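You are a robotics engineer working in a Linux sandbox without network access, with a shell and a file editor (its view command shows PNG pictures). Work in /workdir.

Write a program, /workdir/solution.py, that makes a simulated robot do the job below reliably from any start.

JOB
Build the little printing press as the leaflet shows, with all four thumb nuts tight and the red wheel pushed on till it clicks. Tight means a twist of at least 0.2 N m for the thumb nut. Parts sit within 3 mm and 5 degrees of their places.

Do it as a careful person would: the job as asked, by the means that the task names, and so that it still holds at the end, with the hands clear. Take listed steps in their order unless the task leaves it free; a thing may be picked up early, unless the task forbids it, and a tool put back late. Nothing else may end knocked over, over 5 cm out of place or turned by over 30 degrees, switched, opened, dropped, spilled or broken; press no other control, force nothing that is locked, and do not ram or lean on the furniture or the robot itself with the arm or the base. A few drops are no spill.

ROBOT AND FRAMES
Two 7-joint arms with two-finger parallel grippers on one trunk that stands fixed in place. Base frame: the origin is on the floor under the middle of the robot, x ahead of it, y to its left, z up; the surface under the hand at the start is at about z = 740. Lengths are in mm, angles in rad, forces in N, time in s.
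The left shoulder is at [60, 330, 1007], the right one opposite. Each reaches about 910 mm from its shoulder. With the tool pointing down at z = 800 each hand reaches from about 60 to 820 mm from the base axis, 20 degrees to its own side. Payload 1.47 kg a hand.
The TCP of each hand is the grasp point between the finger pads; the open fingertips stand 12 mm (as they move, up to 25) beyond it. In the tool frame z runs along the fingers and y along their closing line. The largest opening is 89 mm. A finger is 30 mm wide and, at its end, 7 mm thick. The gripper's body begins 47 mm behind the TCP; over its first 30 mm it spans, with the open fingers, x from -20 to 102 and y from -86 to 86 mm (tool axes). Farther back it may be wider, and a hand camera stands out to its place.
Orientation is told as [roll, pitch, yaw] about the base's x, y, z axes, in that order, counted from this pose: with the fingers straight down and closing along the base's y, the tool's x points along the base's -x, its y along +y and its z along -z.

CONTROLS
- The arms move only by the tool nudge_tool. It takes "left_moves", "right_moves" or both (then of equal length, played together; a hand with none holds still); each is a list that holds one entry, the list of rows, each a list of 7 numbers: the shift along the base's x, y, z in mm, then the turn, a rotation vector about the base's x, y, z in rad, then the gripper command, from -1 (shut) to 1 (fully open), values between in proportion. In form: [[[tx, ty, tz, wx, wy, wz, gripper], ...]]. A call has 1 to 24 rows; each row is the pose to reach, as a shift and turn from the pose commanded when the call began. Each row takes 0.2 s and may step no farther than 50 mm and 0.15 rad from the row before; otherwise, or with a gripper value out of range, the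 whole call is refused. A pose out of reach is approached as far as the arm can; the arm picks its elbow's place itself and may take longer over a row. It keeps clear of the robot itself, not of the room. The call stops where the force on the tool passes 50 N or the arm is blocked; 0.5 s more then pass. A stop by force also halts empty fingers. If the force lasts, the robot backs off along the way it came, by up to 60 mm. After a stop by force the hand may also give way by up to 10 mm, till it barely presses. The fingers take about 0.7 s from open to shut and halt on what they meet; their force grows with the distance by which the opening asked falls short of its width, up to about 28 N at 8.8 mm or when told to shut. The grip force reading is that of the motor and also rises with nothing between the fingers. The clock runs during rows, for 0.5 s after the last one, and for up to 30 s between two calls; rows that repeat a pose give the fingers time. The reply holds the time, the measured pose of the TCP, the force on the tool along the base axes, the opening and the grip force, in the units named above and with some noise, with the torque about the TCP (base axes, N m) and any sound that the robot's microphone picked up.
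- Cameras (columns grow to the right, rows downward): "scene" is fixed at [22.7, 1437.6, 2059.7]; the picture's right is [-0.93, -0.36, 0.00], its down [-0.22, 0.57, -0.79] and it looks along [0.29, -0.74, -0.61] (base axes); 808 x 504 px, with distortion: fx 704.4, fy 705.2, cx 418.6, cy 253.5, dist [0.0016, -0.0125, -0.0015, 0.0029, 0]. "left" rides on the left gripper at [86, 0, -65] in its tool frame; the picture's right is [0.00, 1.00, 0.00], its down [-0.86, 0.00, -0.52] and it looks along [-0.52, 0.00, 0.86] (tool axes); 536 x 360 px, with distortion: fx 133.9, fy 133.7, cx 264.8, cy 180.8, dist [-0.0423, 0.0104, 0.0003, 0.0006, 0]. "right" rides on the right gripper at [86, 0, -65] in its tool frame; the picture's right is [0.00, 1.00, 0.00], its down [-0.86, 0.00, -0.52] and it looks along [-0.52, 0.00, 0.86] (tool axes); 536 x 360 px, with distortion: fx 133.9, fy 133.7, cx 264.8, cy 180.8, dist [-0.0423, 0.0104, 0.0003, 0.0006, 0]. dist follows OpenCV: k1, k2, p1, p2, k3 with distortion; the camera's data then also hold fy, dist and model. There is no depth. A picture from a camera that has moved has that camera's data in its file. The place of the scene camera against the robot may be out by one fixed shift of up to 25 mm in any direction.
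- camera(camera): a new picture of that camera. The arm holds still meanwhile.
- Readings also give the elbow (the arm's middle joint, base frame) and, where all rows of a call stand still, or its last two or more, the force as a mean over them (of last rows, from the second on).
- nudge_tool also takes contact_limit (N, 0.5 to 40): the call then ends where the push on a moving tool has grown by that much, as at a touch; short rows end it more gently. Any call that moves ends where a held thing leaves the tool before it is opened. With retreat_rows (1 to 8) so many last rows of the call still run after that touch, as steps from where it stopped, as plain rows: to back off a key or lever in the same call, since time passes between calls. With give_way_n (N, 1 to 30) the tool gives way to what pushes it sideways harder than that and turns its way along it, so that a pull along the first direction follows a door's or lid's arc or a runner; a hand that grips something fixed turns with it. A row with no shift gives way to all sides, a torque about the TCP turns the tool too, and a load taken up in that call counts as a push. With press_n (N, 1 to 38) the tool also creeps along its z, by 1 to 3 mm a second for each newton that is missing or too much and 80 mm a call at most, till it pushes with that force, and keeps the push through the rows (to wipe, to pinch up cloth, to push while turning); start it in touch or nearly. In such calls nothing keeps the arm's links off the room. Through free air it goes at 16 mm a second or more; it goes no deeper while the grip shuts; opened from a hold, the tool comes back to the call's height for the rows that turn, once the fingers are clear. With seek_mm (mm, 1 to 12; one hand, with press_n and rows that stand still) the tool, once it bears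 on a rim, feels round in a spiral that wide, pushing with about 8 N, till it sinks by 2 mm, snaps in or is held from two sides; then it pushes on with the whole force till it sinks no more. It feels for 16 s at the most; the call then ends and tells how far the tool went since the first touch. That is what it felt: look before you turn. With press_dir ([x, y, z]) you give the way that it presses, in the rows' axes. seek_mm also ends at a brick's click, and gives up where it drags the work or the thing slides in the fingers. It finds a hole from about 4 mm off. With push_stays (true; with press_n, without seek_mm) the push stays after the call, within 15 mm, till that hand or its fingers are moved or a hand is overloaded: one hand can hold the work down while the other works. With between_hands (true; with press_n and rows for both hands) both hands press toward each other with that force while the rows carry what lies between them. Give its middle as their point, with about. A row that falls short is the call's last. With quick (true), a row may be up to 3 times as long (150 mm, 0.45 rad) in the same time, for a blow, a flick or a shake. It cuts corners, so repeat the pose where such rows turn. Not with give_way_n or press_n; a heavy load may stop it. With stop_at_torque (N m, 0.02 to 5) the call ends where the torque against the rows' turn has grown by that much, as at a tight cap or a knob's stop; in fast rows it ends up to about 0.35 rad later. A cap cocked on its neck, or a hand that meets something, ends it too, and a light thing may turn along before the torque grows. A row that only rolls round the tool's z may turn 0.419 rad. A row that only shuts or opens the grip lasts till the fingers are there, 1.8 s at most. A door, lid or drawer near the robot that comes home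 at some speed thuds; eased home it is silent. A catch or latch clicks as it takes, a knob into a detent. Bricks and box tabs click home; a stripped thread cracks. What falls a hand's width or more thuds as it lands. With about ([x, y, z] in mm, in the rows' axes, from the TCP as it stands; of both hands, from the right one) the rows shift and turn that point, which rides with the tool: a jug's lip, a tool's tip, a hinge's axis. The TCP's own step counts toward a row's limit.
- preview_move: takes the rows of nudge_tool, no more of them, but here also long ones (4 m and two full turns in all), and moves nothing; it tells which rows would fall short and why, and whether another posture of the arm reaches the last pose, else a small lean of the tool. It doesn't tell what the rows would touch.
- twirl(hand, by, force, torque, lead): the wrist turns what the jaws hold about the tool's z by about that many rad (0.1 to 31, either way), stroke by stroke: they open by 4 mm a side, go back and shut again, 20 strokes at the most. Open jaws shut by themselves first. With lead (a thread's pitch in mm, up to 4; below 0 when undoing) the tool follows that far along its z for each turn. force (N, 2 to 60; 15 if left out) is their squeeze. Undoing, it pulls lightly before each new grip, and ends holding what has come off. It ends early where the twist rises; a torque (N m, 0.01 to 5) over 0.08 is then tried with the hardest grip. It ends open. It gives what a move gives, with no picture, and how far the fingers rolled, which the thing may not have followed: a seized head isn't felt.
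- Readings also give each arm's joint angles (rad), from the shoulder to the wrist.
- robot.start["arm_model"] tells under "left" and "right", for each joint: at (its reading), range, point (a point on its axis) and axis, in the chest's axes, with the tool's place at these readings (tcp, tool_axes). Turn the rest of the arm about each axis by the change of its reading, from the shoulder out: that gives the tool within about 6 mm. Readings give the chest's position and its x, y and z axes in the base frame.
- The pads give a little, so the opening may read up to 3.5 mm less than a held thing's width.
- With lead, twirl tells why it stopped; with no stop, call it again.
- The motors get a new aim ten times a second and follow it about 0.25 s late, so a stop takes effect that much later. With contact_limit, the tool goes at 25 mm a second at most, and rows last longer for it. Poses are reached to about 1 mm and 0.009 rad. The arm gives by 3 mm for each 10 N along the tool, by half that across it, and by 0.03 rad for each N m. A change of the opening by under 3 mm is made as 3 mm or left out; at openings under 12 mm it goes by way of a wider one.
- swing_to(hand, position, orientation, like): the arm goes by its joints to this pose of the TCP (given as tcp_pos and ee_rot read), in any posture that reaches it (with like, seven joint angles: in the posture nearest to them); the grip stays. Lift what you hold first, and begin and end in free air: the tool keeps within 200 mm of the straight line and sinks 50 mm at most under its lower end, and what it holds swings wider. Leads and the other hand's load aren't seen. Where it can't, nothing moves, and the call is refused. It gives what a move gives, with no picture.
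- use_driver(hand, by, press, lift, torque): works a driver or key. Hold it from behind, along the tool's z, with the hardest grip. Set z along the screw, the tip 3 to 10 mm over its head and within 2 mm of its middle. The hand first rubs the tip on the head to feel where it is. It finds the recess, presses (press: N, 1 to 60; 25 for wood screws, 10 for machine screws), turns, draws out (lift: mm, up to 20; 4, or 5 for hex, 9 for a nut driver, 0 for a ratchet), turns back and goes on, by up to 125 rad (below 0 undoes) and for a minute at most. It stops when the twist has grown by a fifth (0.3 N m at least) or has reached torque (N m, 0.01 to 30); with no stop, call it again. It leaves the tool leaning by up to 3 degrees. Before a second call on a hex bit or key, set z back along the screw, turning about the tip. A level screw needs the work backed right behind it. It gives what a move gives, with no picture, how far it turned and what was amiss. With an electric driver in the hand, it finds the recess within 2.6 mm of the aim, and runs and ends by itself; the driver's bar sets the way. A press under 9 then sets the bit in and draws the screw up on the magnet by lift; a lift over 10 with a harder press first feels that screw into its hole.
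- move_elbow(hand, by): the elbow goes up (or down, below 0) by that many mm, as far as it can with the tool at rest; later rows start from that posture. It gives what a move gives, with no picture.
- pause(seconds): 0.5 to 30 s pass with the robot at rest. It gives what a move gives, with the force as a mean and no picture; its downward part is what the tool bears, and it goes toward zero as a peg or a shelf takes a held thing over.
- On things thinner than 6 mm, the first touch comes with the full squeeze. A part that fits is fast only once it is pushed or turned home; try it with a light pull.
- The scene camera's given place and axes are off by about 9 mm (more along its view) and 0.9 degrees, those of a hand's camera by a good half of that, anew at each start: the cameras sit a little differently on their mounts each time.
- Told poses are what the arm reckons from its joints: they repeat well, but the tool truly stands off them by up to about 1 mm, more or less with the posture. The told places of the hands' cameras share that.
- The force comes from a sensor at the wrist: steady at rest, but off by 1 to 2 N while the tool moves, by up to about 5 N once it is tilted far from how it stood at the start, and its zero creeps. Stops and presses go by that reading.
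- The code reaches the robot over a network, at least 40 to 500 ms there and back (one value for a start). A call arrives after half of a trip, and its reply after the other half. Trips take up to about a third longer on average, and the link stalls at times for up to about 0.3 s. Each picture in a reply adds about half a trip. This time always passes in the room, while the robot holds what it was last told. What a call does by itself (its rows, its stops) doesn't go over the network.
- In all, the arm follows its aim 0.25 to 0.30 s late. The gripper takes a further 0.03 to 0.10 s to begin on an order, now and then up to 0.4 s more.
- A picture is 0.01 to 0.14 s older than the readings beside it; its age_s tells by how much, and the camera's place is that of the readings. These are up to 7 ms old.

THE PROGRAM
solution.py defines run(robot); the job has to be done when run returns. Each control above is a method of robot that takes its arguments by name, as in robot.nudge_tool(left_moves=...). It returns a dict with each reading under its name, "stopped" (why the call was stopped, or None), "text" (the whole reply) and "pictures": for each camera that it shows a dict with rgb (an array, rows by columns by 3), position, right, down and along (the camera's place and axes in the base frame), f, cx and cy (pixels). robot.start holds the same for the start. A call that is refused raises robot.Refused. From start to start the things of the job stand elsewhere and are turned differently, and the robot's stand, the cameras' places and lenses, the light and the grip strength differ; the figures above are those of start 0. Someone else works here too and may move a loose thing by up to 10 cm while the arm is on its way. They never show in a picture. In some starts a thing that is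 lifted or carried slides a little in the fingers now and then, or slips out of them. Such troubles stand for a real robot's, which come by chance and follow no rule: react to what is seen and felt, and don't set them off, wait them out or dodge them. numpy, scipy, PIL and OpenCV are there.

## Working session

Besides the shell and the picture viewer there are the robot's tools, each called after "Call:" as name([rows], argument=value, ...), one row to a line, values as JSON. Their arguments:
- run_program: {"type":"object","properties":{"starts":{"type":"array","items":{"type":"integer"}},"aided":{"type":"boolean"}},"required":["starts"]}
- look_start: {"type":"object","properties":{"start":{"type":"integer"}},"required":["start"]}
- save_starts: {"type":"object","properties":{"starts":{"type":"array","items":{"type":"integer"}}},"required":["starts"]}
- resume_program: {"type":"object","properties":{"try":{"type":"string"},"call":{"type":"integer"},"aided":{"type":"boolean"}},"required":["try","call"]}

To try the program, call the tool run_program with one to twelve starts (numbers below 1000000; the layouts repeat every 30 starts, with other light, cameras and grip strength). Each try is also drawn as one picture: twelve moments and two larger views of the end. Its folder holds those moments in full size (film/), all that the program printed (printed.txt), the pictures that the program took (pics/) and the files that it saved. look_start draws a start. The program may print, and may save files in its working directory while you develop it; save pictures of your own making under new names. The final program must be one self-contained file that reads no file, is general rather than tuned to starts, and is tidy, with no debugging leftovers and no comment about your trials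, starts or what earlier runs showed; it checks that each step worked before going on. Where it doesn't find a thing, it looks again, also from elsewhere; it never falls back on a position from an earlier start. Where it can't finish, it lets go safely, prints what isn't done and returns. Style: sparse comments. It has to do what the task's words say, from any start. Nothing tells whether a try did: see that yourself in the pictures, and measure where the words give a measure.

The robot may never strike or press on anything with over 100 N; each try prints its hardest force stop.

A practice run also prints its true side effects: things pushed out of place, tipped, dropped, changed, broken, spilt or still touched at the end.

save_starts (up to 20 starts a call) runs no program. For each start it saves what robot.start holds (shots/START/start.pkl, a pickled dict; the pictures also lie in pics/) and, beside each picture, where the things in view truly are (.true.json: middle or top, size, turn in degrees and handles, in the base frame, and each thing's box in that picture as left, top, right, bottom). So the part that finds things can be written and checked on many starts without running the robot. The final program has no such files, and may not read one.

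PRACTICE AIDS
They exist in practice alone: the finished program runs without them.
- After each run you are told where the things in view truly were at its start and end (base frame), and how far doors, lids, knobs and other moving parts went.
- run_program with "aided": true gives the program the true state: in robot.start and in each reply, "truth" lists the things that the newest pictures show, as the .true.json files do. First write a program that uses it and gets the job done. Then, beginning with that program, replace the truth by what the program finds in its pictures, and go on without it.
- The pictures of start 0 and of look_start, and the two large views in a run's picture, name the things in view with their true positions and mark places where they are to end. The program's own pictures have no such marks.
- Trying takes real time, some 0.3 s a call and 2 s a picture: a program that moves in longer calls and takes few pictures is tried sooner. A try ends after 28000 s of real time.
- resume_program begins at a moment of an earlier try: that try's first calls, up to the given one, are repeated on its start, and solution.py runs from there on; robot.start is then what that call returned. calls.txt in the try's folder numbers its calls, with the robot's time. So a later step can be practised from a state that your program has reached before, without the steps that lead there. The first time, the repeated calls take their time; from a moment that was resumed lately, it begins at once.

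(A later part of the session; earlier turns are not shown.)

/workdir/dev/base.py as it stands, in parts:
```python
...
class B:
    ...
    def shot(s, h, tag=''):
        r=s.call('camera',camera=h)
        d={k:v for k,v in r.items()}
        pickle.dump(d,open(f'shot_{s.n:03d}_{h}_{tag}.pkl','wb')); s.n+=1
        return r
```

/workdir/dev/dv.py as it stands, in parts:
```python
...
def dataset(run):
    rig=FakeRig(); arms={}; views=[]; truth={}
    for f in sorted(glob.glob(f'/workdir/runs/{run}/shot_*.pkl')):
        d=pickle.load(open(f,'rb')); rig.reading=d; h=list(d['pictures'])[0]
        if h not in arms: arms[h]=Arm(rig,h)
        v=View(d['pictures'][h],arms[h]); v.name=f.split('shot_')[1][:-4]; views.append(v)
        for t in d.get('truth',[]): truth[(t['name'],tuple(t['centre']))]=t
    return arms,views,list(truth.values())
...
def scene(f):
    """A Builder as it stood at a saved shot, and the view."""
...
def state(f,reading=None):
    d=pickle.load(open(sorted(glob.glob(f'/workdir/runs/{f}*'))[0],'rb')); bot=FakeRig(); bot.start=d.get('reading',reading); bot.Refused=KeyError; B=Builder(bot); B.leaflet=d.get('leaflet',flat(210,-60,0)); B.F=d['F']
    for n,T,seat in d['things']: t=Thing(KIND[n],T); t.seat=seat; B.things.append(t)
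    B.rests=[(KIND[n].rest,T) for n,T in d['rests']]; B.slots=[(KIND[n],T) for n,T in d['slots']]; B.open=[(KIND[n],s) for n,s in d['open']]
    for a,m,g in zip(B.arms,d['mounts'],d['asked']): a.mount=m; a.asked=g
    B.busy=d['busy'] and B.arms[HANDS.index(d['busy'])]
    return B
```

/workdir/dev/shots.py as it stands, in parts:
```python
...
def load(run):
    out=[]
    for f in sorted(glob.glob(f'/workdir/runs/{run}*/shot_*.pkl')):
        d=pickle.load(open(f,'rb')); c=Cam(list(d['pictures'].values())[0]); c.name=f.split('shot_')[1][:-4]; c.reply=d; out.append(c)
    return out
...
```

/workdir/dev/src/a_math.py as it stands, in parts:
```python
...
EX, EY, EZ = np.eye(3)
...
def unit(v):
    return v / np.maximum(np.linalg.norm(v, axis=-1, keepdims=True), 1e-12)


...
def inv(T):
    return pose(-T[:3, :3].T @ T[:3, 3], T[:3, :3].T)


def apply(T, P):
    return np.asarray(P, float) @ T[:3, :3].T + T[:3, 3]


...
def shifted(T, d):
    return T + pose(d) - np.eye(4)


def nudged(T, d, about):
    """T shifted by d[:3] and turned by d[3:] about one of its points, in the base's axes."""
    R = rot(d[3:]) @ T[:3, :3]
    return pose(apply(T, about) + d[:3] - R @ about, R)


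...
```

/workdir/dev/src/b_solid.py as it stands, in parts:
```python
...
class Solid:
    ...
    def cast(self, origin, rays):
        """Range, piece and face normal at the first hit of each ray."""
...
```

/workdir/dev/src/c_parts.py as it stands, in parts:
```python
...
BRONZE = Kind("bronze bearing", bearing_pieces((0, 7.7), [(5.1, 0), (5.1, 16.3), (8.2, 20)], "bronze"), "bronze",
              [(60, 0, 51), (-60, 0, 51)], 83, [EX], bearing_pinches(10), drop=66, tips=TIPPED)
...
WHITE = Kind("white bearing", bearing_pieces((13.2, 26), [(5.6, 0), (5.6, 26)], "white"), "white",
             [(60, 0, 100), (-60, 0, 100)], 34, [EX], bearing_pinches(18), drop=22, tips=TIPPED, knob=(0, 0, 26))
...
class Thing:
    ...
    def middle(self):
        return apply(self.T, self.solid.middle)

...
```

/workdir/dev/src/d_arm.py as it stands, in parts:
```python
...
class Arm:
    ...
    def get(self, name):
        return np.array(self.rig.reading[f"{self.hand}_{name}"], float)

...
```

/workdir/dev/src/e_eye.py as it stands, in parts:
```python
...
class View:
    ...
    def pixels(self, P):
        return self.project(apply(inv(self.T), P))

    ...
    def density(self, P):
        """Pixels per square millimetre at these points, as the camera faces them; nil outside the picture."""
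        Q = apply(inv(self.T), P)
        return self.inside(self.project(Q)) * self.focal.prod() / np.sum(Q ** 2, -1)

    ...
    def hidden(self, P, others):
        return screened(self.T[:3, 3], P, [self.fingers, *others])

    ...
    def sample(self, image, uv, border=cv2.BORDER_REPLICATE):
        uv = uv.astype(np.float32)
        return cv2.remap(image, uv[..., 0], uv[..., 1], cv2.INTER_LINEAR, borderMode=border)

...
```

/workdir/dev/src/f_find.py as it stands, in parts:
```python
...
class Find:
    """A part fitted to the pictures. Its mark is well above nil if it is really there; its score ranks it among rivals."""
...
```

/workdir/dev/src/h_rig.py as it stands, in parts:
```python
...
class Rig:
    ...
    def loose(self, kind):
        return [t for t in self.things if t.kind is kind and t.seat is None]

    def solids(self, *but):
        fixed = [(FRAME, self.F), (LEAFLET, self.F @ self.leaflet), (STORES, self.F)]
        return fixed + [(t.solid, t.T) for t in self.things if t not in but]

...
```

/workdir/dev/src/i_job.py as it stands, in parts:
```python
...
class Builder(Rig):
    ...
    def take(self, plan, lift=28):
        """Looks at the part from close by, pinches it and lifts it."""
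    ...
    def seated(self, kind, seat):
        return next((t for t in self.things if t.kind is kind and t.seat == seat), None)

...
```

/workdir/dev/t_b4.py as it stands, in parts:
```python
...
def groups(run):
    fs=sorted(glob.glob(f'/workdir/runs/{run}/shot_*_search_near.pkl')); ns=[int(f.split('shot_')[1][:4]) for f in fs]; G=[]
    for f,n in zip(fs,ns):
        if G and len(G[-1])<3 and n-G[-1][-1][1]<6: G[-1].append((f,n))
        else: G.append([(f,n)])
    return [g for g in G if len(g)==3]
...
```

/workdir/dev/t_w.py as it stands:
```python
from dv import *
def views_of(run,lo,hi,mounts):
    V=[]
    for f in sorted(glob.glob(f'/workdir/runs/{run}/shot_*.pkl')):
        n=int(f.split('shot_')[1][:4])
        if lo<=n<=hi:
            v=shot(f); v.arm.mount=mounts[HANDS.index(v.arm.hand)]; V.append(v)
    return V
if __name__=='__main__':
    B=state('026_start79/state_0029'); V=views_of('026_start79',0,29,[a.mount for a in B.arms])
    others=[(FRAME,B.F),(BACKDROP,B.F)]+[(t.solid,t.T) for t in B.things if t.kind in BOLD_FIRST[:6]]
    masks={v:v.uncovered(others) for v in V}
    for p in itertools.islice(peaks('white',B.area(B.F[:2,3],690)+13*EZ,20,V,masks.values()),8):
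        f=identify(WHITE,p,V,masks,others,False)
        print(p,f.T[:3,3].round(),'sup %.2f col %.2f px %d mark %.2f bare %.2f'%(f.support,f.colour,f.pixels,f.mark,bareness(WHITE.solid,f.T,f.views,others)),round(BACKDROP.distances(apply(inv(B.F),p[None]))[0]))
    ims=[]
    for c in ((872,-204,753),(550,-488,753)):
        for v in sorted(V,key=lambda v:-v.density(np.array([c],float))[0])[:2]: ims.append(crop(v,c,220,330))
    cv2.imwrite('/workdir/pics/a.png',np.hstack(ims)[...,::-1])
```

```bash
cd /workdir/dev; export OMP_NUM_THREADS=1 OPENBLAS_NUM_THREADS=1; cat > t_c3.py <<'E'
import glob,pickle,collections
import numpy as np
out=collections.defaultdict(list)
for run in sorted(glob.glob('/workdir/runs/*')):
    for f in sorted(glob.glob(run+'/shot_*.pkl')):
        if not ('search_near' in f or 'take' in f): continue
        d=pickle.load(open(f,'rb'))
        if 'truth' not in d: break
        for t in d['truth']:
            if 'bearing' in t['name'] and t.get('tilt',0)>45:
                out[(run[-13:],t['name'],tuple(t['centre']),t['tilt'],t['yaw'])].append(f.split('shot_')[1][:-4])
for k,v in out.items(): print(k,len(v))
pickle.dump(dict(out),open('tipped.pkl','wb'))
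E
timeout 550 python t_c3.py
```

```text
('s/020_start53', 'white bearing', (486.0, -243.0, 749.0), 90, -153.0) 1
('s/020_start53', 'white bearing', (517.0, -239.0, 751.0), 86, 144.0) 7
('s/020_start53', 'white bearing', (485.0, -243.0, 749.0), 90, -154.0) 7
('s/021_start42', 'white bearing', (635.0, -260.0, 753.0), 180, 174.0) 4
('s/022_start30', 'white bearing', (401.0, -429.0, 749.0), 90, -56.0) 4
('s/027_start71', 'white bearing', (398.0, -9.0, 749.0), 90, -75.0) 4
('s/027_start71', 'white bearing', (402.0, -29.0, 749.0), 90, -176.0) 4
('s/031_start71', 'bronze bearing', (427.0, -1.0, 749.0), 90, 55.0) 4
('s/031_start71', 'bronze bearing', (425.0, -1.0, 749.0), 90, 57.0) 4
('043_start1084', 'bronze bearing', (677.0, 49.0, 795.0), 90, 157.0) 4
('043_start1084', 'bronze bearing', (678.0, 52.0, 795.0), 90, 158.0) 4
('043_start1084', 'bronze bearing', (683.0, -17.0, 790.0), 180, -92.0) 4
('043_start1084', 'bronze bearing', (689.0, 78.0, 795.0), 90, 168.0) 3
('043_start1084', 'bronze bearing', (670.0, 54.0, 789.0), 90, 168.0) 3
('043_start1098', 'bronze bearing', (668.0, 25.0, 790.0), 180, -1.0) 4
('043_start1098', 'bronze bearing', (668.0, 21.0, 790.0), 180, 0.0) 10
('043_start1098', 'bronze bearing', (618.0, -5.0, 789.0), 90, 27.0) 3
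('043_start1100', 'bronze bearing', (639.0, -85.0, 789.0), 90, -6.0) 4
('043_start1100', 'bronze bearing', (638.0, -81.0, 789.0), 90, 9.0) 3
('043_start1114', 'bronze bearing', (614.0, 37.0, 789.0), 90, 15.0) 12
('043_start1114', 'bronze bearing', (624.0, 15.0, 789.0), 90, -90.0) 3
('043_start1118', 'bronze bearing', (668.0, -189.0, 789.0), 90, 57.0) 12
('043_start1126', 'bronze bearing', (684.0, -90.0, 750.0), 180, 94.0) 8
('043_start1126', 'bronze bearing', (639.0, -86.0, 749.0), 90, 94.0) 8
('043_start1129', 'bronze bearing', (691.0, -126.0, 789.0), 90, 117.0) 7
('043_start1137', 'bronze bearing', (629.0, 15.0, 789.0), 90, 152.0) 4
('043_start1137', 'bronze bearing', (655.0, 10.0, 789.0), 90, -41.0) 4
('043_start1137', 'bronze bearing', (656.0, -31.0, 789.0), 90, 131.0) 7
('043_start1143', 'bronze bearing', (632.0, -83.0, 789.0), 90, 108.0) 11
('044_start1098', 'bronze bearing', (668.0, 31.0, 795.0), 90, 82.0) 4
('044_start1098', 'bronze bearing', (371.0, 31.0, 755.0), 90, 85.0) 4
('044_start1100', 'bronze bearing', (609.0, -101.0, 795.0), 90, -82.0) 3
('044_start1100', 'bronze bearing', (635.0, -4.0, 795.0), 90, -90.0) 4
('044_start1100', 'bronze bearing', (371.0, 81.0, 755.0), 90, -91.0) 4
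('044_start1111', 'bronze bearing', (663.0, -267.0, 789.0), 90, 55.0) 7
('044_start1111', 'bronze bearing', (664.0, -267.0, 789.0), 90, 55.0) 8
('044_start1111', 'bronze bearing', (665.0, -266.0, 789.0), 90, 55.0) 4
('044_start1111', 'bronze bearing', (665.0, -265.0, 789.0), 90, 56.0) 8
('044_start1111', 'bronze bearing', (666.0, -266.0, 789.0), 90, 57.0) 4
('044_start1111', 'bronze bearing', (666.0, -265.0, 789.0), 90, 57.0) 4
('044_start1111', 'bronze bearing', (430.0, 1.0, 749.0), 90, 57.0) 4
('044_start1111', 'bronze bearing', (654.0, -144.0, 789.0), 90, 128.0) 3
('044_start1111', 'bronze bearing', (644.0, -104.0, 789.0), 90, 128.0) 4
('044_start1111', 'bronze bearing', (430.0, 1.0, 749.0), 90, 130.0) 4
('044_start1122', 'bronze bearing', (700.0, -135.0, 789.0), 90, 105.0) 10
('044_start1122', 'bronze bearing', (401.0, -9.0, 749.0), 90, 105.0) 4
('044_start1122', 'bronze bearing', (689.0, -34.0, 795.0), 90, -162.0) 4
('044_start1122', 'bronze bearing', (402.0, -9.0, 755.0), 90, -162.0) 4
('044_start1126', 'bronze bearing', (400.0, 72.0, 755.0), 90, 0.0) 4
('044_start1126', 'bronze bearing', (616.0, 68.0, 790.0), 180, -127.0) 6
('044_start1126', 'bronze bearing', (636.0, 33.0, 790.0), 180, -127.0) 4
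('044_start1126', 'bronze bearing', (401.0, 70.0, 750.0), 180, -127.0) 4
('044_start1126', 'bronze bearing', (400.0, 73.0, 749.0), 90, -90.0) 4
('044_start1137', 'bronze bearing', (648.0, -123.0, 789.0), 90, -82.0) 5
('044_start1137', 'bronze bearing', (685.0, -54.0, 789.0), 90, -34.0) 3
('044_start1137', 'bronze bearing', (644.0, 16.0, 789.0), 90, 0.0) 7
('044_start1137', 'bronze bearing', (370.0, 51.0, 749.0), 90, 0.0) 4
('044_start1143', 'bronze bearing', (681.0, -71.0, 789.0), 90, -173.0) 3
('044_start1143', 'bronze bearing', (650.0, -18.0, 789.0), 90, -180.0) 9
('045_start1126', 'white bearing', (615.0, 50.0, 841.0), 180, 100.0) 3
('045_start1126', 'white bearing', (632.0, 55.0, 841.0), 180, 121.0) 4
```

```bash
cd /workdir/dev; export OMP_NUM_THREADS=1 OPENBLAS_NUM_THREADS=1; cat src/a_math.py | sed -n 1,83p; cat > t_c4.py <<'E'
from dv import *
def votes(S,T,views,others):
    poses,centre,line=(T,nudged(T,np.r_[0,0,0,np.pi*T[:3,0]],S.middle)),apply(T,S.middle),np.linspace(-1,1,48)*S.radius
    out=[]
    for view in views:
        eye=view.T[:3,3]
        across=unit(np.cross(centre-eye,view.T[:3,1]))
        grid=(centre+line[:,None,None]*across+line[:,None]*unit(np.cross(centre-eye,across))).reshape(-1,3)
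        faces=[];ranges=[]
        for M in poses:
            origin,rays=apply(inv(M),eye),unit(grid-eye)@M[:3,:3]
            reach,piece,normal=S.cast(origin,rays)
            level=np.sum(normal*(origin+rays*np.where(piece<0,0,reach)[:,None]),1)
            faces.append(np.where(piece<0,1e4,np.round(level+normal@(100,300,900)))); ranges.append(reach)
        near=np.minimum(*ranges); shown=np.isfinite(near)
        shown[shown]=~view.hidden(eye+unit(grid-eye)[shown]*near[shown,None],others)
        tone=np.sqrt(view.sample(view.rgb,view.pixels(grid[None]))[0][shown])
        dens=view.density(centre[None])[0]
        blur=0.8/np.sqrt(dens+1e-3)/(line[1]-line[0])
        errs=[]
        for face in faces:
            A=np.array([cv2.GaussianBlur(np.float32(face==f).reshape(48,48),(0,0),blur).ravel()[shown] for f in np.unique(face)]).T
            errs.append(np.sum((A@np.linalg.lstsq(A,tone,rcond=None)[0]-tone)**2)+1e-3)
        out.append((round(np.log(errs[1]/errs[0]),2),int(dens*shown.sum()*(line[1]-line[0])**2)))
    return out
if __name__=='__main__':
  for ns in ((288,290,292),(315,317,319),(323,),(338,)):
    vs=[scene(f'045_start1126/shot_{n:04d}') for n in ns]
    B=vs[0][0]; views=[v[2] for v in vs]
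    st=scene('045_start1126/shot_0323')[0]
    T=st.loose(WHITE)[0].T
    if ns[0]==288: T=state('045_start1126/state_0292').loose(WHITE)[0].T
    if ns[0]==338: T=shifted(B.seated(WHITE,1).T,13*EZ)
    others=[(S,M) for S,M in B.solids() if np.linalg.norm(apply(M,S.middle)-apply(T,WHITE.solid.middle))>20]
    T=Find(WHITE,T,views,others,0.3).T
    t0=time.time(); print(ns,T[2,2].round(2),votes(WHITE.solid,T,views,others),time.time()-t0)
  for f in sorted(glob.glob('/workdir/runs/04[12]*/shot_*take.pkl'))[::2]:
    B,a,v=scene(f[len('/workdir/runs/'):])
    t=min([t for t in B.things if t.seat is None],key=lambda t:np.linalg.norm(t.middle-a.T[:3,3]))
    if t.kind not in (WHITE,BRONZE): continue
    fd=Find(t.kind,t.T,[v],B.solids(t),0.3)
    print(f[14:45],t.kind.name,fd.T[2,2].round(2),votes(t.solid,fd.T,[v],B.solids(t)))
E
python t_c4.py
```

```text
"""Builds the proof press: bearings, rollers, bed, bridges, thumb nuts and hand wheel."""
import copy
import functools
import itertools

import cv2
import numpy as np
from scipy.spatial.transform import Rotation

EX, EY, EZ = np.eye(3)
DOWN = np.diag([-1.0, 1.0, -1.0])
TABLE = 740.0
BRINK = 240.0
HANDS = ("left", "right")
OPEN = 88.8
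REACH = 643.0
HOVER = 55.0
PITCH = 1.0
STEP = 2 * np.pi / 45
CAMERA = (86, 0, -65)
PINE = (0.2, -0.36)


def vec(*a):
    return np.array(a, float)


def unit(v):
    return v / np.maximum(np.linalg.norm(v, axis=-1, keepdims=True), 1e-12)


def rot(v):
    return cv2.Rodrigues(np.asarray(v, float))[0]


def rotvec(R):
    return Rotation.from_matrix(R).as_rotvec()


def wrap(a, period=2 * np.pi):
    return (a + period / 2) % period - period / 2


def pose(p=(0, 0, 0), R=np.eye(3)):
    T = np.eye(4)
    T[:3, :3], T[:3, 3] = R, p
    return T


def flat(x, y, z, yaw=0.0):
    return pose((x, y, z), rot(EZ * yaw))


def inv(T):
    return pose(-T[:3, :3].T @ T[:3, 3], T[:3, :3].T)


def apply(T, P):
    return np.asarray(P, float) @ T[:3, :3].T + T[:3, 3]


def twist(d):
    return pose(d[:3], rot(d[3:]))


def shifted(T, d):
    return T + pose(d) - np.eye(4)


def nudged(T, d, about):
    """T shifted by d[:3] and turned by d[3:] about one of its points, in the base's axes."""
    R = rot(d[3:]) @ T[:3, :3]
    return pose(apply(T, about) + d[:3] - R @ about, R)


def heading(T):
    return float(np.arctan2(T[1, 0], T[0, 0]))


def apart(A, B):
    return float(np.linalg.norm(A[:3, 3] - B[:3, 3])), float(np.linalg.norm(rotvec(A[:3, :3] @ B[:3, :3].T)))


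(288, 290, 292) 1.0 [(np.float32(-1.12), 570), (np.float32(-0.65), 94), (np.float32(-0.66), 420)] 0.029738187789916992
(315, 317, 319) 1.0 [(np.float32(-0.77), 549), (np.float32(-0.71), 325), (np.float32(-0.58), 340)] 0.03137946128845215
(323,) 1.0 [(np.float32(-0.14), 538)] 0.009859800338745117
(338,) 1.0 [(np.float32(0.0), 335)] 0.009205102920532227
041_start1122/shot_0030_right_t bronze bearing 1.0 [(np.float32(0.57), 462)]
041_start1122/shot_0211_right_t white bearing 1.0 [(np.float32(-0.03), 399)]
041_start1123/shot_0032_right_t bronze bearing 1.0 [(np.float32(1.7), 421)]
041_start1123/shot_0220_left_ta white bearing 1.0 [(np.float32(0.08), 446)]
041_start1124/shot_0065_left_ta bronze bearing 1.0 [(np.float32(1.59), 502)]
041_start1124/shot_0241_right_t white bearing 1.0 [(np.float32(0.04), 441)]
041_start1125/shot_0031_right_t bronze bearing 1.0 [(np.float32(0.69), 373)]
041_start1125/shot_0064_right_t bronze bearing 1.0 [(np.float32(0.78), 405)]
041_start1125/shot_0251_right_t white bearing 1.0 [(np.float32(0.2), 400)]
041_start1126/shot_0073_left_ta bronze bearing 1.0 [(np.float32(2.04), 412)]
041_start1126/shot_0260_right_t white bearing 1.0 [(np.float32(-0.08), 389)]
041_start1127/shot_0054_right_t bronze bearing 1.0 [(np.float32(0.61), 412)]
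041_start1127/shot_0214_right_t white bearing 1.0 [(np.float32(-0.02), 416)]
041_start1128/shot_0155_right_t bronze bearing 1.0 [(np.float32(0.58), 403)]
041_start1128/shot_0408_right_t white bearing 1.0 [(np.float32(-0.01), 423)]
041_start1129/shot_0034_right_t bronze bearing 1.0 [(np.float32(1.21), 277)]
041_start1129/shot_0218_right_t white bearing 1.0 [(np.float32(0.81), 483)]
041_start1130/shot_0030_right_t bronze bearing 1.0 [(np.float32(1.81), 423)]
041_start1130/shot_0228_right_t white bearing 1.0 [(np.float32(0.14), 424)]
041_start1131/shot_0030_right_t bronze bearing 1.0 [(np.float32(1.78), 361)]
041_start1131/shot_0223_right_t white bearing 1.0 [(np.float32(0.03), 402)]
041_start1132/shot_0032_right_t bronze bearing 1.0 [(np.float32(1.86), 380)]
041_start1132/shot_0069_left_ta bronze bearing 1.0 [(np.float32(0.94), 420)]
041_start1132/shot_0188_right_t white bearing 1.0 [(np.float32(0.06), 432)]
041_start1133/shot_0053_right_t bronze bearing 1.0 [(np.float32(1.34), 386)]
041_start1133/shot_0242_right_t white bearing 1.0 [(np.float32(0.19), 419)]
042_start1134/shot_0030_right_t bronze bearing 1.0 [(np.float32(1.34), 442)]
042_start1134/shot_0215_right_t white bearing 1.0 [(np.float32(0.21), 463)]
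042_start1135/shot_0060_right_t bronze bearing 1.0 [(np.float32(1.45), 408)]
042_start1135/shot_0194_right_t white bearing 1.0 [(np.float32(0.1), 506)]
042_start1136/shot_0034_right_t bronze bearing 1.0 [(np.float32(0.64), 290)]
042_start1136/shot_0071_right_t bronze bearing 1.0 [(np.float32(1.74), 373)]
042_start1136/shot_0197_right_t white bearing 1.0 [(np.float32(-0.19), 387)]
042_start1137/shot_0059_right_t bronze bearing 1.0 [(np.float32(0.18), 496)]
042_start1138/shot_0070_right_t bronze bearing 1.0 [(np.float32(0.98), 512)]
042_start1138/shot_0106_right_t bronze bearing 1.0 [(np.float32(1.11), 407)]
042_start1138/shot_0307_right_t white bearing 1.0 [(np.float32(0.02), 421)]
042_start1139/shot_0053_right_t bronze bearing 1.0 [(np.float32(0.86), 490)]
042_start1139/shot_0178_right_t white bearing 1.0 [(np.float32(0.11), 527)]
042_start1140/shot_0086_right_t bronze bearing 1.0 [(np.float32(0.85), 440)]
042_start1140/shot_0289_right_t white bearing 1.0 [(np.float32(0.03), 482)]
042_start1141/shot_0064_right_t bronze bearing 1.0 [(np.float32(1.79), 368)]
042_start1141/shot_0099_right_t bronze bearing 1.0 [(np.float32(0.91), 362)]
042_start1141/shot_0247_right_t white bearing 1.0 [(np.float32(0.11), 384)]
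042_start1141/shot_0309_right_t white bearing 1.0 [(np.float32(0.17), 386)]
042_start1142/shot_0049_right_t bronze bearing 1.0 [(np.float32(0.34), 446)]
042_start1142/shot_0208_right_t white bearing 1.0 [(np.float32(0.0), 471)]
042_start1143/shot_0090_right_t bronze bearing 1.0 [(np.float32(0.12), 410)]
042_start1143/shot_0163_right_t white bearing 1.0 [(np.float32(0.2), 138)]
042_start1143/shot_0220_right_t white bearing 1.0 [(np.float32(0.05), 447)]
042_start1144/shot_0049_right_t bronze bearing 1.0 [(np.float32(1.44), 468)]
042_start1144/shot_0087_left_ta bronze bearing 1.0 [(np.float32(0.85), 373)]
042_start1144/shot_0208_right_t white bearing 1.0 [(np.float32(0.07), 520)]
042_start1145/shot_0043_right_t bronze bearing 1.0 [(np.float32(1.38), 475)]
042_start1145/shot_0239_right_t white bearing 1.0 [(np.float32(0.17), 502)]
```

```bash
cd /workdir/dev; export OMP_NUM_THREADS=1 OPENBLAS_NUM_THREADS=1; cat > t_c5.py <<'E'
from t_c4 import *
from t_b4 import groups
res=[]
for run in sorted(r.split('/')[-1] for r in glob.glob('/workdir/runs/0[234]*')):
    if run<'020': continue
    fs=sorted(glob.glob(f'/workdir/runs/{run}/shot_*.pkl'))
    for g in groups(run):
        k=fs.index(g[-1][0])
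        if k+1>=len(fs): continue
        try:
            B0=scene(g[0][0][len('/workdir/runs/'):])[0]
            B=scene(fs[k+1][len('/workdir/runs/'):])[0]; V=[shot(f) for f,n in g]
        except Exception as e: continue
        for t in B.things:
            if t.kind in (WHITE,BRONZE) and t.seat is None and not any(u.kind is t.kind and np.abs(u.T-t.T).max()<1e-6 for u in B0.things) and np.linalg.norm(t.middle[:2]-V[0].tool[:2,3])<170:
                vs=votes(t.solid,t.T,V,B.solids(t))
                tr=[u for w in V for u in w.d.get('truth',[]) if u['name']==t.kind.name and np.linalg.norm(u['centre']-t.middle)<10]
                w=np.array([n for _,n in vs])+1e-3
                print(run,g[0][1],t.kind.name[:5],t.middle.round(),'lie',round(np.degrees(np.arccos(np.clip(t.T[2,2],-1,1)))),'true',tr[0]['tilt'] if tr else '?',' '.join(f'{a:.2f}/{n}' for a,n in vs),'=> %.2f'%(np.array([a for a,_ in vs])@w/w.sum()),flush=True)
E
timeout 560 python t_c5.py
```

```text
021_start32 41 white [ 788. -312.  753.] lie 0 true 0 0.86/225 1.24/227 0.24/159 => 0.84
021_start42 603 white [ 635. -262.  753.] lie 0 true 180 -0.79/226 -0.47/192 -0.60/202 => -0.63
021_start42 1022 white [ 571. -236.  749.] lie 90 true ? 2.57/290 1.32/185 2.67/249 => 2.28
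022_start30 347 white [ 400. -429.  749.] lie 90 true 90 2.32/204 2.39/194 2.48/134 => 2.39
022_start31 36 white [ 793. -158.  752.] lie 14 true 0 0.78/167 -0.01/155 -0.02/153 => 0.26
022_start31 260 white [ 791. -155.  753.] lie 0 true 0 1.53/228 0.60/184 0.81/193 => 1.02
022_start36 33 bronz [ 812. -412.  750.] lie 0 true 0 1.33/157 1.19/168 1.27/128 => 1.26
022_start36 219 white [ 381. -387.  753.] lie 0 true 0 1.12/228 0.08/182 0.77/130 => 0.69
022_start36 231 white [ 474. -608.  753.] lie 0 true 0 1.90/229 0.07/174 1.35/205 => 1.19
022_start42 65 bronz [592.   2. 750.] lie 0 true 0 1.41/166 1.19/190 1.82/157 => 1.45
022_start42 75 bronz [592.   2. 750.] lie 0 true 0 1.76/164 1.18/191 1.89/157 => 1.58
022_start42 85 bronz [592.   2. 750.] lie 0 true 0 1.40/166 1.03/191 1.76/159 => 1.37
022_start42 95 bronz [592.   2. 750.] lie 0 true 0 1.53/165 1.24/192 1.81/158 => 1.51
022_start42 105 bronz [592.   2. 750.] lie 0 true 0 1.43/165 1.04/191 1.50/158 => 1.31
022_start42 115 bronz [592.   2. 750.] lie 0 true 0 1.39/166 0.88/192 1.88/158 => 1.35
022_start42 127 bronz [592.   2. 750.] lie 0 true 0 1.55/165 1.17/192 1.65/158 => 1.44
022_start42 137 bronz [592.   2. 750.] lie 0 true 0 1.30/166 1.05/191 1.79/158 => 1.36
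022_start42 147 bronz [592.   2. 750.] lie 0 true 0 1.50/165 1.27/192 1.73/158 => 1.48
022_start42 157 bronz [592.   2. 750.] lie 0 true 0 1.55/165 1.33/192 1.79/157 => 1.54
022_start42 167 bronz [592.   2. 750.] lie 0 true 0 1.27/165 1.17/192 1.72/158 => 1.37
022_start42 177 bronz [592.   2. 750.] lie 0 true 0 1.78/165 1.21/191 1.53/158 => 1.49
022_start42 189 bronz [593.   2. 750.] lie 0 true 0 1.50/165 1.37/193 2.05/158 => 1.62
022_start58 56 bronz [ 769. -290.  750.] lie 0 true 0 1.09/170 1.59/150 1.28/161 => 1.31
026_start79 284 white [ 878. -277.  759.] lie 171 true ? 0.40/176 0.42/175 0.12/138 => 0.33
026_start79 355 white [ 893. -285.  756.] lie 93 true ? 0.22/227 0.25/183 0.22/228 => 0.23
026_start79 387 white [ 891. -285.  746.] lie 9 true ? 0.22/181 0.43/168 -0.10/133 => 0.20
026_start79 410 white [ 891. -283.  759.] lie 174 true ? 0.72/207 0.52/183 0.11/162 => 0.47
026_start79 434 white [ 896. -284.  755.] lie 93 true ? 0.34/226 0.27/179 0.26/228 => 0.29
026_start79 477 white [ 899. -275.  756.] lie 93 true ? 0.04/222 0.16/178 -0.05/227 => 0.04
026_start81 231 white [ 356. -104.  753.] lie 0 true 0 0.22/219 0.61/237 0.32/211 => 0.39
027_start71 279 white [ 581. -492.  753.] lie 180 true 0 -0.04/174 -0.18/182 0.16/147 => -0.03
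027_start71 348 white [398. -10. 749.] lie 90 true 90 2.12/251 2.17/230 2.33/219 => 2.20
027_start71 370 white [402. -29. 749.] lie 90 true 90 1.57/244 2.10/216 1.92/209 => 1.85
027_start71 502 white [400. -19. 753.] lie 0 true 0 1.12/221 0.06/160 1.21/194 => 0.86
027_start76 225 white [ 566. -147.  753.] lie 0 true 0 1.09/202 -0.03/128 1.06/195 => 0.81
031_start71 115 bronz [427.  -1. 749.] lie 90 true 90 1.92/185 0.92/172 0.82/177 => 1.23
031_start71 133 bronz [426.  -2. 749.] lie 90 true 90 1.03/209 0.80/194 1.68/181 => 1.16
031_start71 156 bronz [401. -13. 750.] lie 0 true 0 1.38/188 0.55/137 2.23/167 => 1.44
031_start84 137 white [ 639. -523.  753.] lie 0 true 0 0.39/226 0.91/221 0.53/188 => 0.61
031_start89 225 white [420.  10. 753.] lie 0 true 0 0.53/155 0.83/182 1.40/161 => 0.92
032_start108 143 bronz [ 598. -288.  750.] lie 0 true 0 1.31/183 1.16/169 1.97/152 => 1.46
032_start114 37 bronz [ 426. -123.  750.] lie 0 true 0 1.57/153 1.74/194 1.70/133 => 1.67
032_start90 105 bronz [ 816. -305.  750.] lie 0 true 0 1.60/168 1.00/166 1.75/164 => 1.45
034_start1022 58 white [581. -21. 749.] lie 90 true ? 1.76/265 1.53/239 1.87/217 => 1.72
034_start1022 75 bronz [ 501. -187.  749.] lie 90 true ? 1.01/194 1.03/203 1.21/170 => 1.08
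034_start1022 117 bronz [488.   9. 750.] lie 0 true ? 0.35/152 1.61/183 1.66/145 => 1.23
034_start1022 133 bronz [458. -36. 750.] lie 0 true ? 1.13/140 1.72/189 1.60/126 => 1.51
034_start1022 325 white [492.  10. 749.] lie 90 true ? 1.89/275 2.21/244 2.21/230 => 2.09
034_start1022 348 white [494.  10. 753.] lie 0 true ? -0.11/169 0.70/212 0.03/164 => 0.25
034_start1025 198 white [ 509. -464.  753.] lie 0 true ? 1.13/234 0.09/176 0.83/205 => 0.73
034_start1025 216 white [ 433. -552.  753.] lie 0 true ? -0.09/145 -0.29/129 0.24/130 => -0.05
034_start1030 106 bronz [507.  37. 750.] lie 0 true ? 1.31/171 1.76/189 1.63/163 => 1.57
034_start1032 65 bronz [587.  59. 750.] lie 0 true ? 2.01/138 1.94/175 2.26/128 => 2.05
036_start1051 65 bronz [ 447. -205.  750.] lie 0 true ? 0.79/178 1.44/193 0.67/139 => 1.00
036_start1059 262 white [462.  81. 749.] lie 90 true ? 2.28/263 2.55/235 2.45/218 => 2.42
036_start1064 255 white [ 812. -262.  753.] lie 0 true ? 1.39/222 0.79/186 0.48/167 => 0.93
037_start1084 204 white [ 401. -167.  753.] lie 0 true ? 0.14/175 0.84/206 -0.22/143 => 0.32
037_start1099 178 white [ 644. -495.  753.] lie 0 true ? 0.34/208 0.00/137 0.76/201 => 0.41
037_start1100 34 bronz [ 453. -283.  750.] lie 0 true ? 2.19/185 0.51/144 2.17/153 => 1.68
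037_start1106 37 bronz [ 838. -275.  750.] lie 0 true ? 0.88/164 0.69/152 1.54/150 => 1.03
040_start1111 114 white [ 811. -164.  753.] lie 0 true ? 1.13/218 0.90/203 0.37/171 => 0.83
040_start1111 134 white [430.  -5. 753.] lie 0 true ? 0.19/172 1.09/212 0.37/171 => 0.59
040_start1112 74 bronz [ 329. -347.  750.] lie 0 true ? 1.20/156 1.57/180 1.47/119 => 1.42
040_start1115 55 bronz [ 471. -258.  750.] lie 0 true ? 1.86/198 1.18/181 1.45/172 => 1.51
040_start1116 37 bronz [ 790. -310.  750.] lie 0 true ? 1.34/191 2.01/19 0.80/167 => 1.13
040_start1121 119 bronz [433. -80. 750.] lie 0 true ? 1.28/198 0.57/147 1.42/175 => 1.13
041_start1125 38 bronz [424. -87. 750.] lie 0 true ? 1.60/189 0.99/148 1.50/168 => 1.39
041_start1125 70 bronz [535. -95. 750.] lie 0 true ? 1.41/191 0.30/137 1.65/169 => 1.19
041_start1128 411 white [ 510. -179.  753.] lie 0 true ? 1.31/195 0.58/186 0.26/163 => 0.75
041_start1132 39 bronz [ 670. -503.  750.] lie 0 true ? 2.04/139 1.56/165 2.17/104 => 1.88
041_start1133 59 bronz [ 646. -508.  750.] lie 0 true ? 1.30/170 1.73/188 2.17/135 => 1.70
041_start1133 257 white [ 326. -263.  753.] lie 0 true ? 0.90/193 1.05/208 0.57/183 => 0.85
042_start1137 49 bronz [535. -93. 750.] lie 0 true ? 2.63/10 1.79/191 0.00/0 => 1.83
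042_start1138 113 bronz [ 623. -593.  750.] lie 0 true ? 1.45/203 1.27/167 1.95/178 => 1.56
042_start1140 78 bronz [ 510. -100.  750.] lie 0 true ? 1.27/213 0.60/123 1.43/193 => 1.17
042_start1141 71 bronz [ 446. -208.  750.] lie 0 true ? 1.64/163 1.60/179 1.52/128 => 1.59
042_start1141 254 white [430.   1. 753.] lie 0 true ? -0.19/164 0.71/208 -0.08/159 => 0.20
042_start1144 80 bronz [416.  -8. 750.] lie 0 true ? 1.45/155 2.02/183 1.85/143 => 1.79
043_start1084 44 bronz [419. -30. 750.] lie 0 true 0 0.68/163 1.90/180 1.81/141 => 1.46
043_start1084 61 bronz [670.  74. 789.] lie 0 true 0 1.09/277 0.51/185 1.61/231 => 1.11
043_start1084 77 bronz [677.  49. 794.] lie 90 true 90 0.16/234 -0.15/230 0.04/209 => 0.02
043_start1084 93 bronz [682. -17. 789.] lie 180 true 180 -0.17/224 0.09/216 -0.14/222 => -0.08
043_start1098 42 bronz [673.  22. 792.] lie 91 true 180 -0.19/259 0.20/216 -0.19/202 => -0.07
043_start1098 63 bronz [ 781. -251.  749.] lie 90 true ? -0.04/32 0.00/0 -0.04/37 => -0.04
043_start1100 40 bronz [640. -84. 788.] lie 90 true 90 0.64/303 0.00/0 1.56/254 => 1.06
043_start1114 62 bronz [404.  38. 750.] lie 0 true 0 1.93/139 1.41/205 1.66/102 => 1.63
043_start1114 77 bronz [671.  39. 789.] lie 0 true 0 0.88/232 -0.05/220 1.75/215 => 0.85
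043_start1114 77 bronz [644. 165. 755.] lie 167 true ? 0.19/114 0.19/124 -0.07/29 => 0.16
043_start1118 42 bronz [ 668. -189.  788.] lie 90 true 90 0.53/196 0.28/162 0.66/163 => 0.49
043_start1118 57 bronz [660. -90. 789.] lie 0 true 0 1.01/260 0.72/230 1.52/226 => 1.08
043_start1118 71 bronz [661. -95. 789.] lie 0 true 0 0.95/267 0.45/211 1.67/228 => 1.03
043_start1122 39 bronz [ 693. -141.  785.] lie 90 true 0 0.13/214 0.09/20 0.22/183 => 0.17
043_start1122 51 bronz [ 692. -145.  786.] lie 92 true 0 -0.03/197 -0.04/12 -0.33/165 => -0.16
043_start1122 76 bronz [768. 125. 750.] lie 0 true ? 0.03/66 0.00/0 0.37/92 => 0.23
043_start1126 52 bronz [638. -85. 749.] lie 90 true 90 1.81/131 0.48/173 1.78/107 => 1.24
043_start1126 52 bronz [684. -90. 750.] lie 0 true 180 0.12/111 0.31/143 0.55/90 => 0.31
043_start1129 41 bronz [ 691. -126.  789.] lie 90 true 90 0.78/294 0.81/299 1.52/233 => 1.00
043_start1137 42 bronz [ 624. -131.  789.] lie 0 true 0 1.04/293 0.00/0 1.82/221 => 1.38
043_start1137 62 bronz [629.  15. 789.] lie 90 true 90 0.55/332 1.33/184 0.70/320 => 0.78
043_start1137 82 bronz [655.  10. 789.] lie 90 true 90 0.72/366 1.13/199 0.65/282 => 0.79
043_start1137 104 bronz [656. -32. 789.] lie 90 true 90 0.40/309 0.72/264 1.56/247 => 0.85
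043_start1143 59 bronz [ 620. -175.  788.] lie 88 true 0 0.03/244 0.01/146 -0.09/207 => -0.02
044_start1084 45 bronz [623.  40. 789.] lie 0 true 0 1.03/191 0.00/0 1.67/167 => 1.33
044_start1084 61 bronz [646. -19. 789.] lie 0 true 0 1.16/245 1.29/164 0.62/205 => 1.01
044_start1084 78 bronz [ 487. -125.  750.] lie 0 true 0 0.78/156 2.06/167 0.66/155 => 1.19
044_start1084 117 bronz [662.  36. 789.] lie 0 true 0 1.01/259 0.21/211 1.72/229 => 1.00
044_start1098 42 bronz [668.  30. 794.] lie 90 true 90 0.07/253 -0.14/166 0.02/208 => -0.00
044_start1098 64 bronz [371.  31. 755.] lie 90 true 90 0.55/150 0.15/157 -0.02/137 => 0.23
044_start1098 108 bronz [657. -26. 789.] lie 0 true 0 0.68/176 0.89/221 1.42/158 => 0.97
044_start1100 40 bronz [632. -62. 789.] lie 0 true 0 1.04/269 0.00/0 1.85/231 => 1.41
044_start1100 101 bronz [634.  -4. 794.] lie 90 true 90 -0.09/236 0.11/213 0.10/205 => 0.03
044_start1100 124 bronz [372.  81. 755.] lie 90 true 90 0.65/153 0.12/158 1.06/142 => 0.59
044_start1111 48 bronz [ 664. -267.  789.] lie 90 true 90 0.74/287 0.52/255 0.91/222 => 0.72
044_start1111 67 bronz [ 664. -267.  789.] lie 90 true 90 0.89/287 0.36/255 1.02/222 => 0.75
044_start1111 86 bronz [ 664. -266.  789.] lie 90 true 90 0.64/288 0.53/254 0.89/222 => 0.68
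044_start1111 105 bronz [ 665. -266.  789.] lie 90 true 90 0.56/286 0.50/255 0.86/221 => 0.63
044_start1111 124 bronz [ 665. -265.  789.] lie 90 true 90 0.58/286 0.53/257 0.84/220 => 0.64
044_start1111 145 bronz [ 666. -265.  789.] lie 90 true 90 0.60/288 0.69/254 0.94/222 => 0.73
044_start1111 164 bronz [ 666. -265.  789.] lie 90 true 90 0.63/285 0.52/255 0.95/218 => 0.69
044_start1111 183 bronz [ 666. -265.  789.] lie 90 true 90 0.48/285 0.66/254 0.78/220 => 0.63
044_start1111 202 bronz [430.   2. 749.] lie 90 true 90 0.40/202 1.44/193 0.48/165 => 0.78
044_start1111 221 bronz [428.  -1. 750.] lie 0 true 0 0.77/152 1.37/183 1.46/139 => 1.20
044_start1111 271 bronz [ 645. -104.  788.] lie 90 true 90 0.77/289 1.36/36 1.40/242 => 1.08
044_start1111 290 bronz [431.   2. 749.] lie 90 true 90 0.92/209 2.05/194 1.09/182 => 1.35
044_start1111 310 bronz [427.   1. 750.] lie 0 true 0 1.23/162 1.78/181 1.48/155 => 1.51
044_start1118 38 bronz [ 666. -140.  789.] lie 0 true 0 0.75/213 0.37/243 1.56/201 => 0.86
044_start1118 90 bronz [489. -85. 750.] lie 0 true 0 1.18/178 1.39/171 1.28/148 => 1.28
044_start1118 105 bronz [490. -85. 750.] lie 0 true 0 0.90/181 1.40/168 1.69/152 => 1.31
044_start1122 51 bronz [ 699. -136.  789.] lie 90 true 90 0.52/286 0.18/90 1.20/244 => 0.74
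044_start1122 71 bronz [400. -10. 749.] lie 90 true 90 0.79/205 1.17/198 1.08/184 => 1.01
044_start1122 96 bronz [401.  -8. 750.] lie 0 true 0 1.40/226 0.52/160 1.75/197 => 1.28
044_start1122 140 bronz [688. -34. 794.] lie 90 true 90 0.17/258 -0.21/193 0.17/226 => 0.06
044_start1122 159 bronz [401.  -9. 755.] lie 90 true 90 0.13/177 0.37/156 0.27/160 => 0.25
044_start1126 37 bronz [665.  40. 789.] lie 180 true ? -0.05/232 -0.11/179 -0.63/171 => -0.24
044_start1126 60 bronz [400.  72. 755.] lie 90 true 90 0.34/162 -0.08/135 0.06/152 => 0.12
044_start1126 124 bronz [637.  34. 789.] lie 180 true 180 -0.21/279 0.39/241 0.59/245 => 0.24
044_start1126 143 bronz [401.  70. 750.] lie 180 true 180 -0.35/196 0.13/194 0.58/181 => 0.11
044_start1126 168 bronz [400.  73. 749.] lie 90 true 90 0.81/189 1.59/188 1.21/172 => 1.20
044_start1126 187 bronz [398.  70. 750.] lie 0 true 0 0.95/151 1.68/182 1.17/146 => 1.29
044_start1129 39 bronz [735. -15. 789.] lie 0 true 0 1.16/263 0.30/213 0.84/218 => 0.80
044_start1137 39 bronz [ 648. -123.  788.] lie 90 true 90 1.29/340 0.64/128 1.53/285 => 1.27
044_start1137 103 bronz [644.  15. 788.] lie 90 true 90 0.66/314 1.21/217 1.09/257 => 0.95
044_start1137 123 bronz [371.  50. 750.] lie 90 true 90 1.30/219 0.45/178 2.29/192 => 1.37
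044_start1137 143 bronz [372.  49. 750.] lie 0 true 0 1.45/159 1.72/190 1.94/149 => 1.70
045_start1098 150 bronz [ 431. -360.  750.] lie 0 true 0 1.49/191 1.15/184 1.37/164 => 1.34
045_start1118 191 white [ 452. -271.  753.] lie 0 true 0 0.19/182 1.25/213 0.09/162 => 0.57
045_start1122 244 white [694. -55. 841.] lie 0 true 0 0.11/426 1.13/403 0.88/366 => 0.69
045_start1126 315 white [632.  56. 841.] lie 0 true 180 -0.77/549 -0.72/326 -0.57/340 => -0.70
045_start1129 57 bronz [ 533. -228.  750.] lie 0 true 0 1.53/199 1.20/171 1.29/167 => 1.35
```

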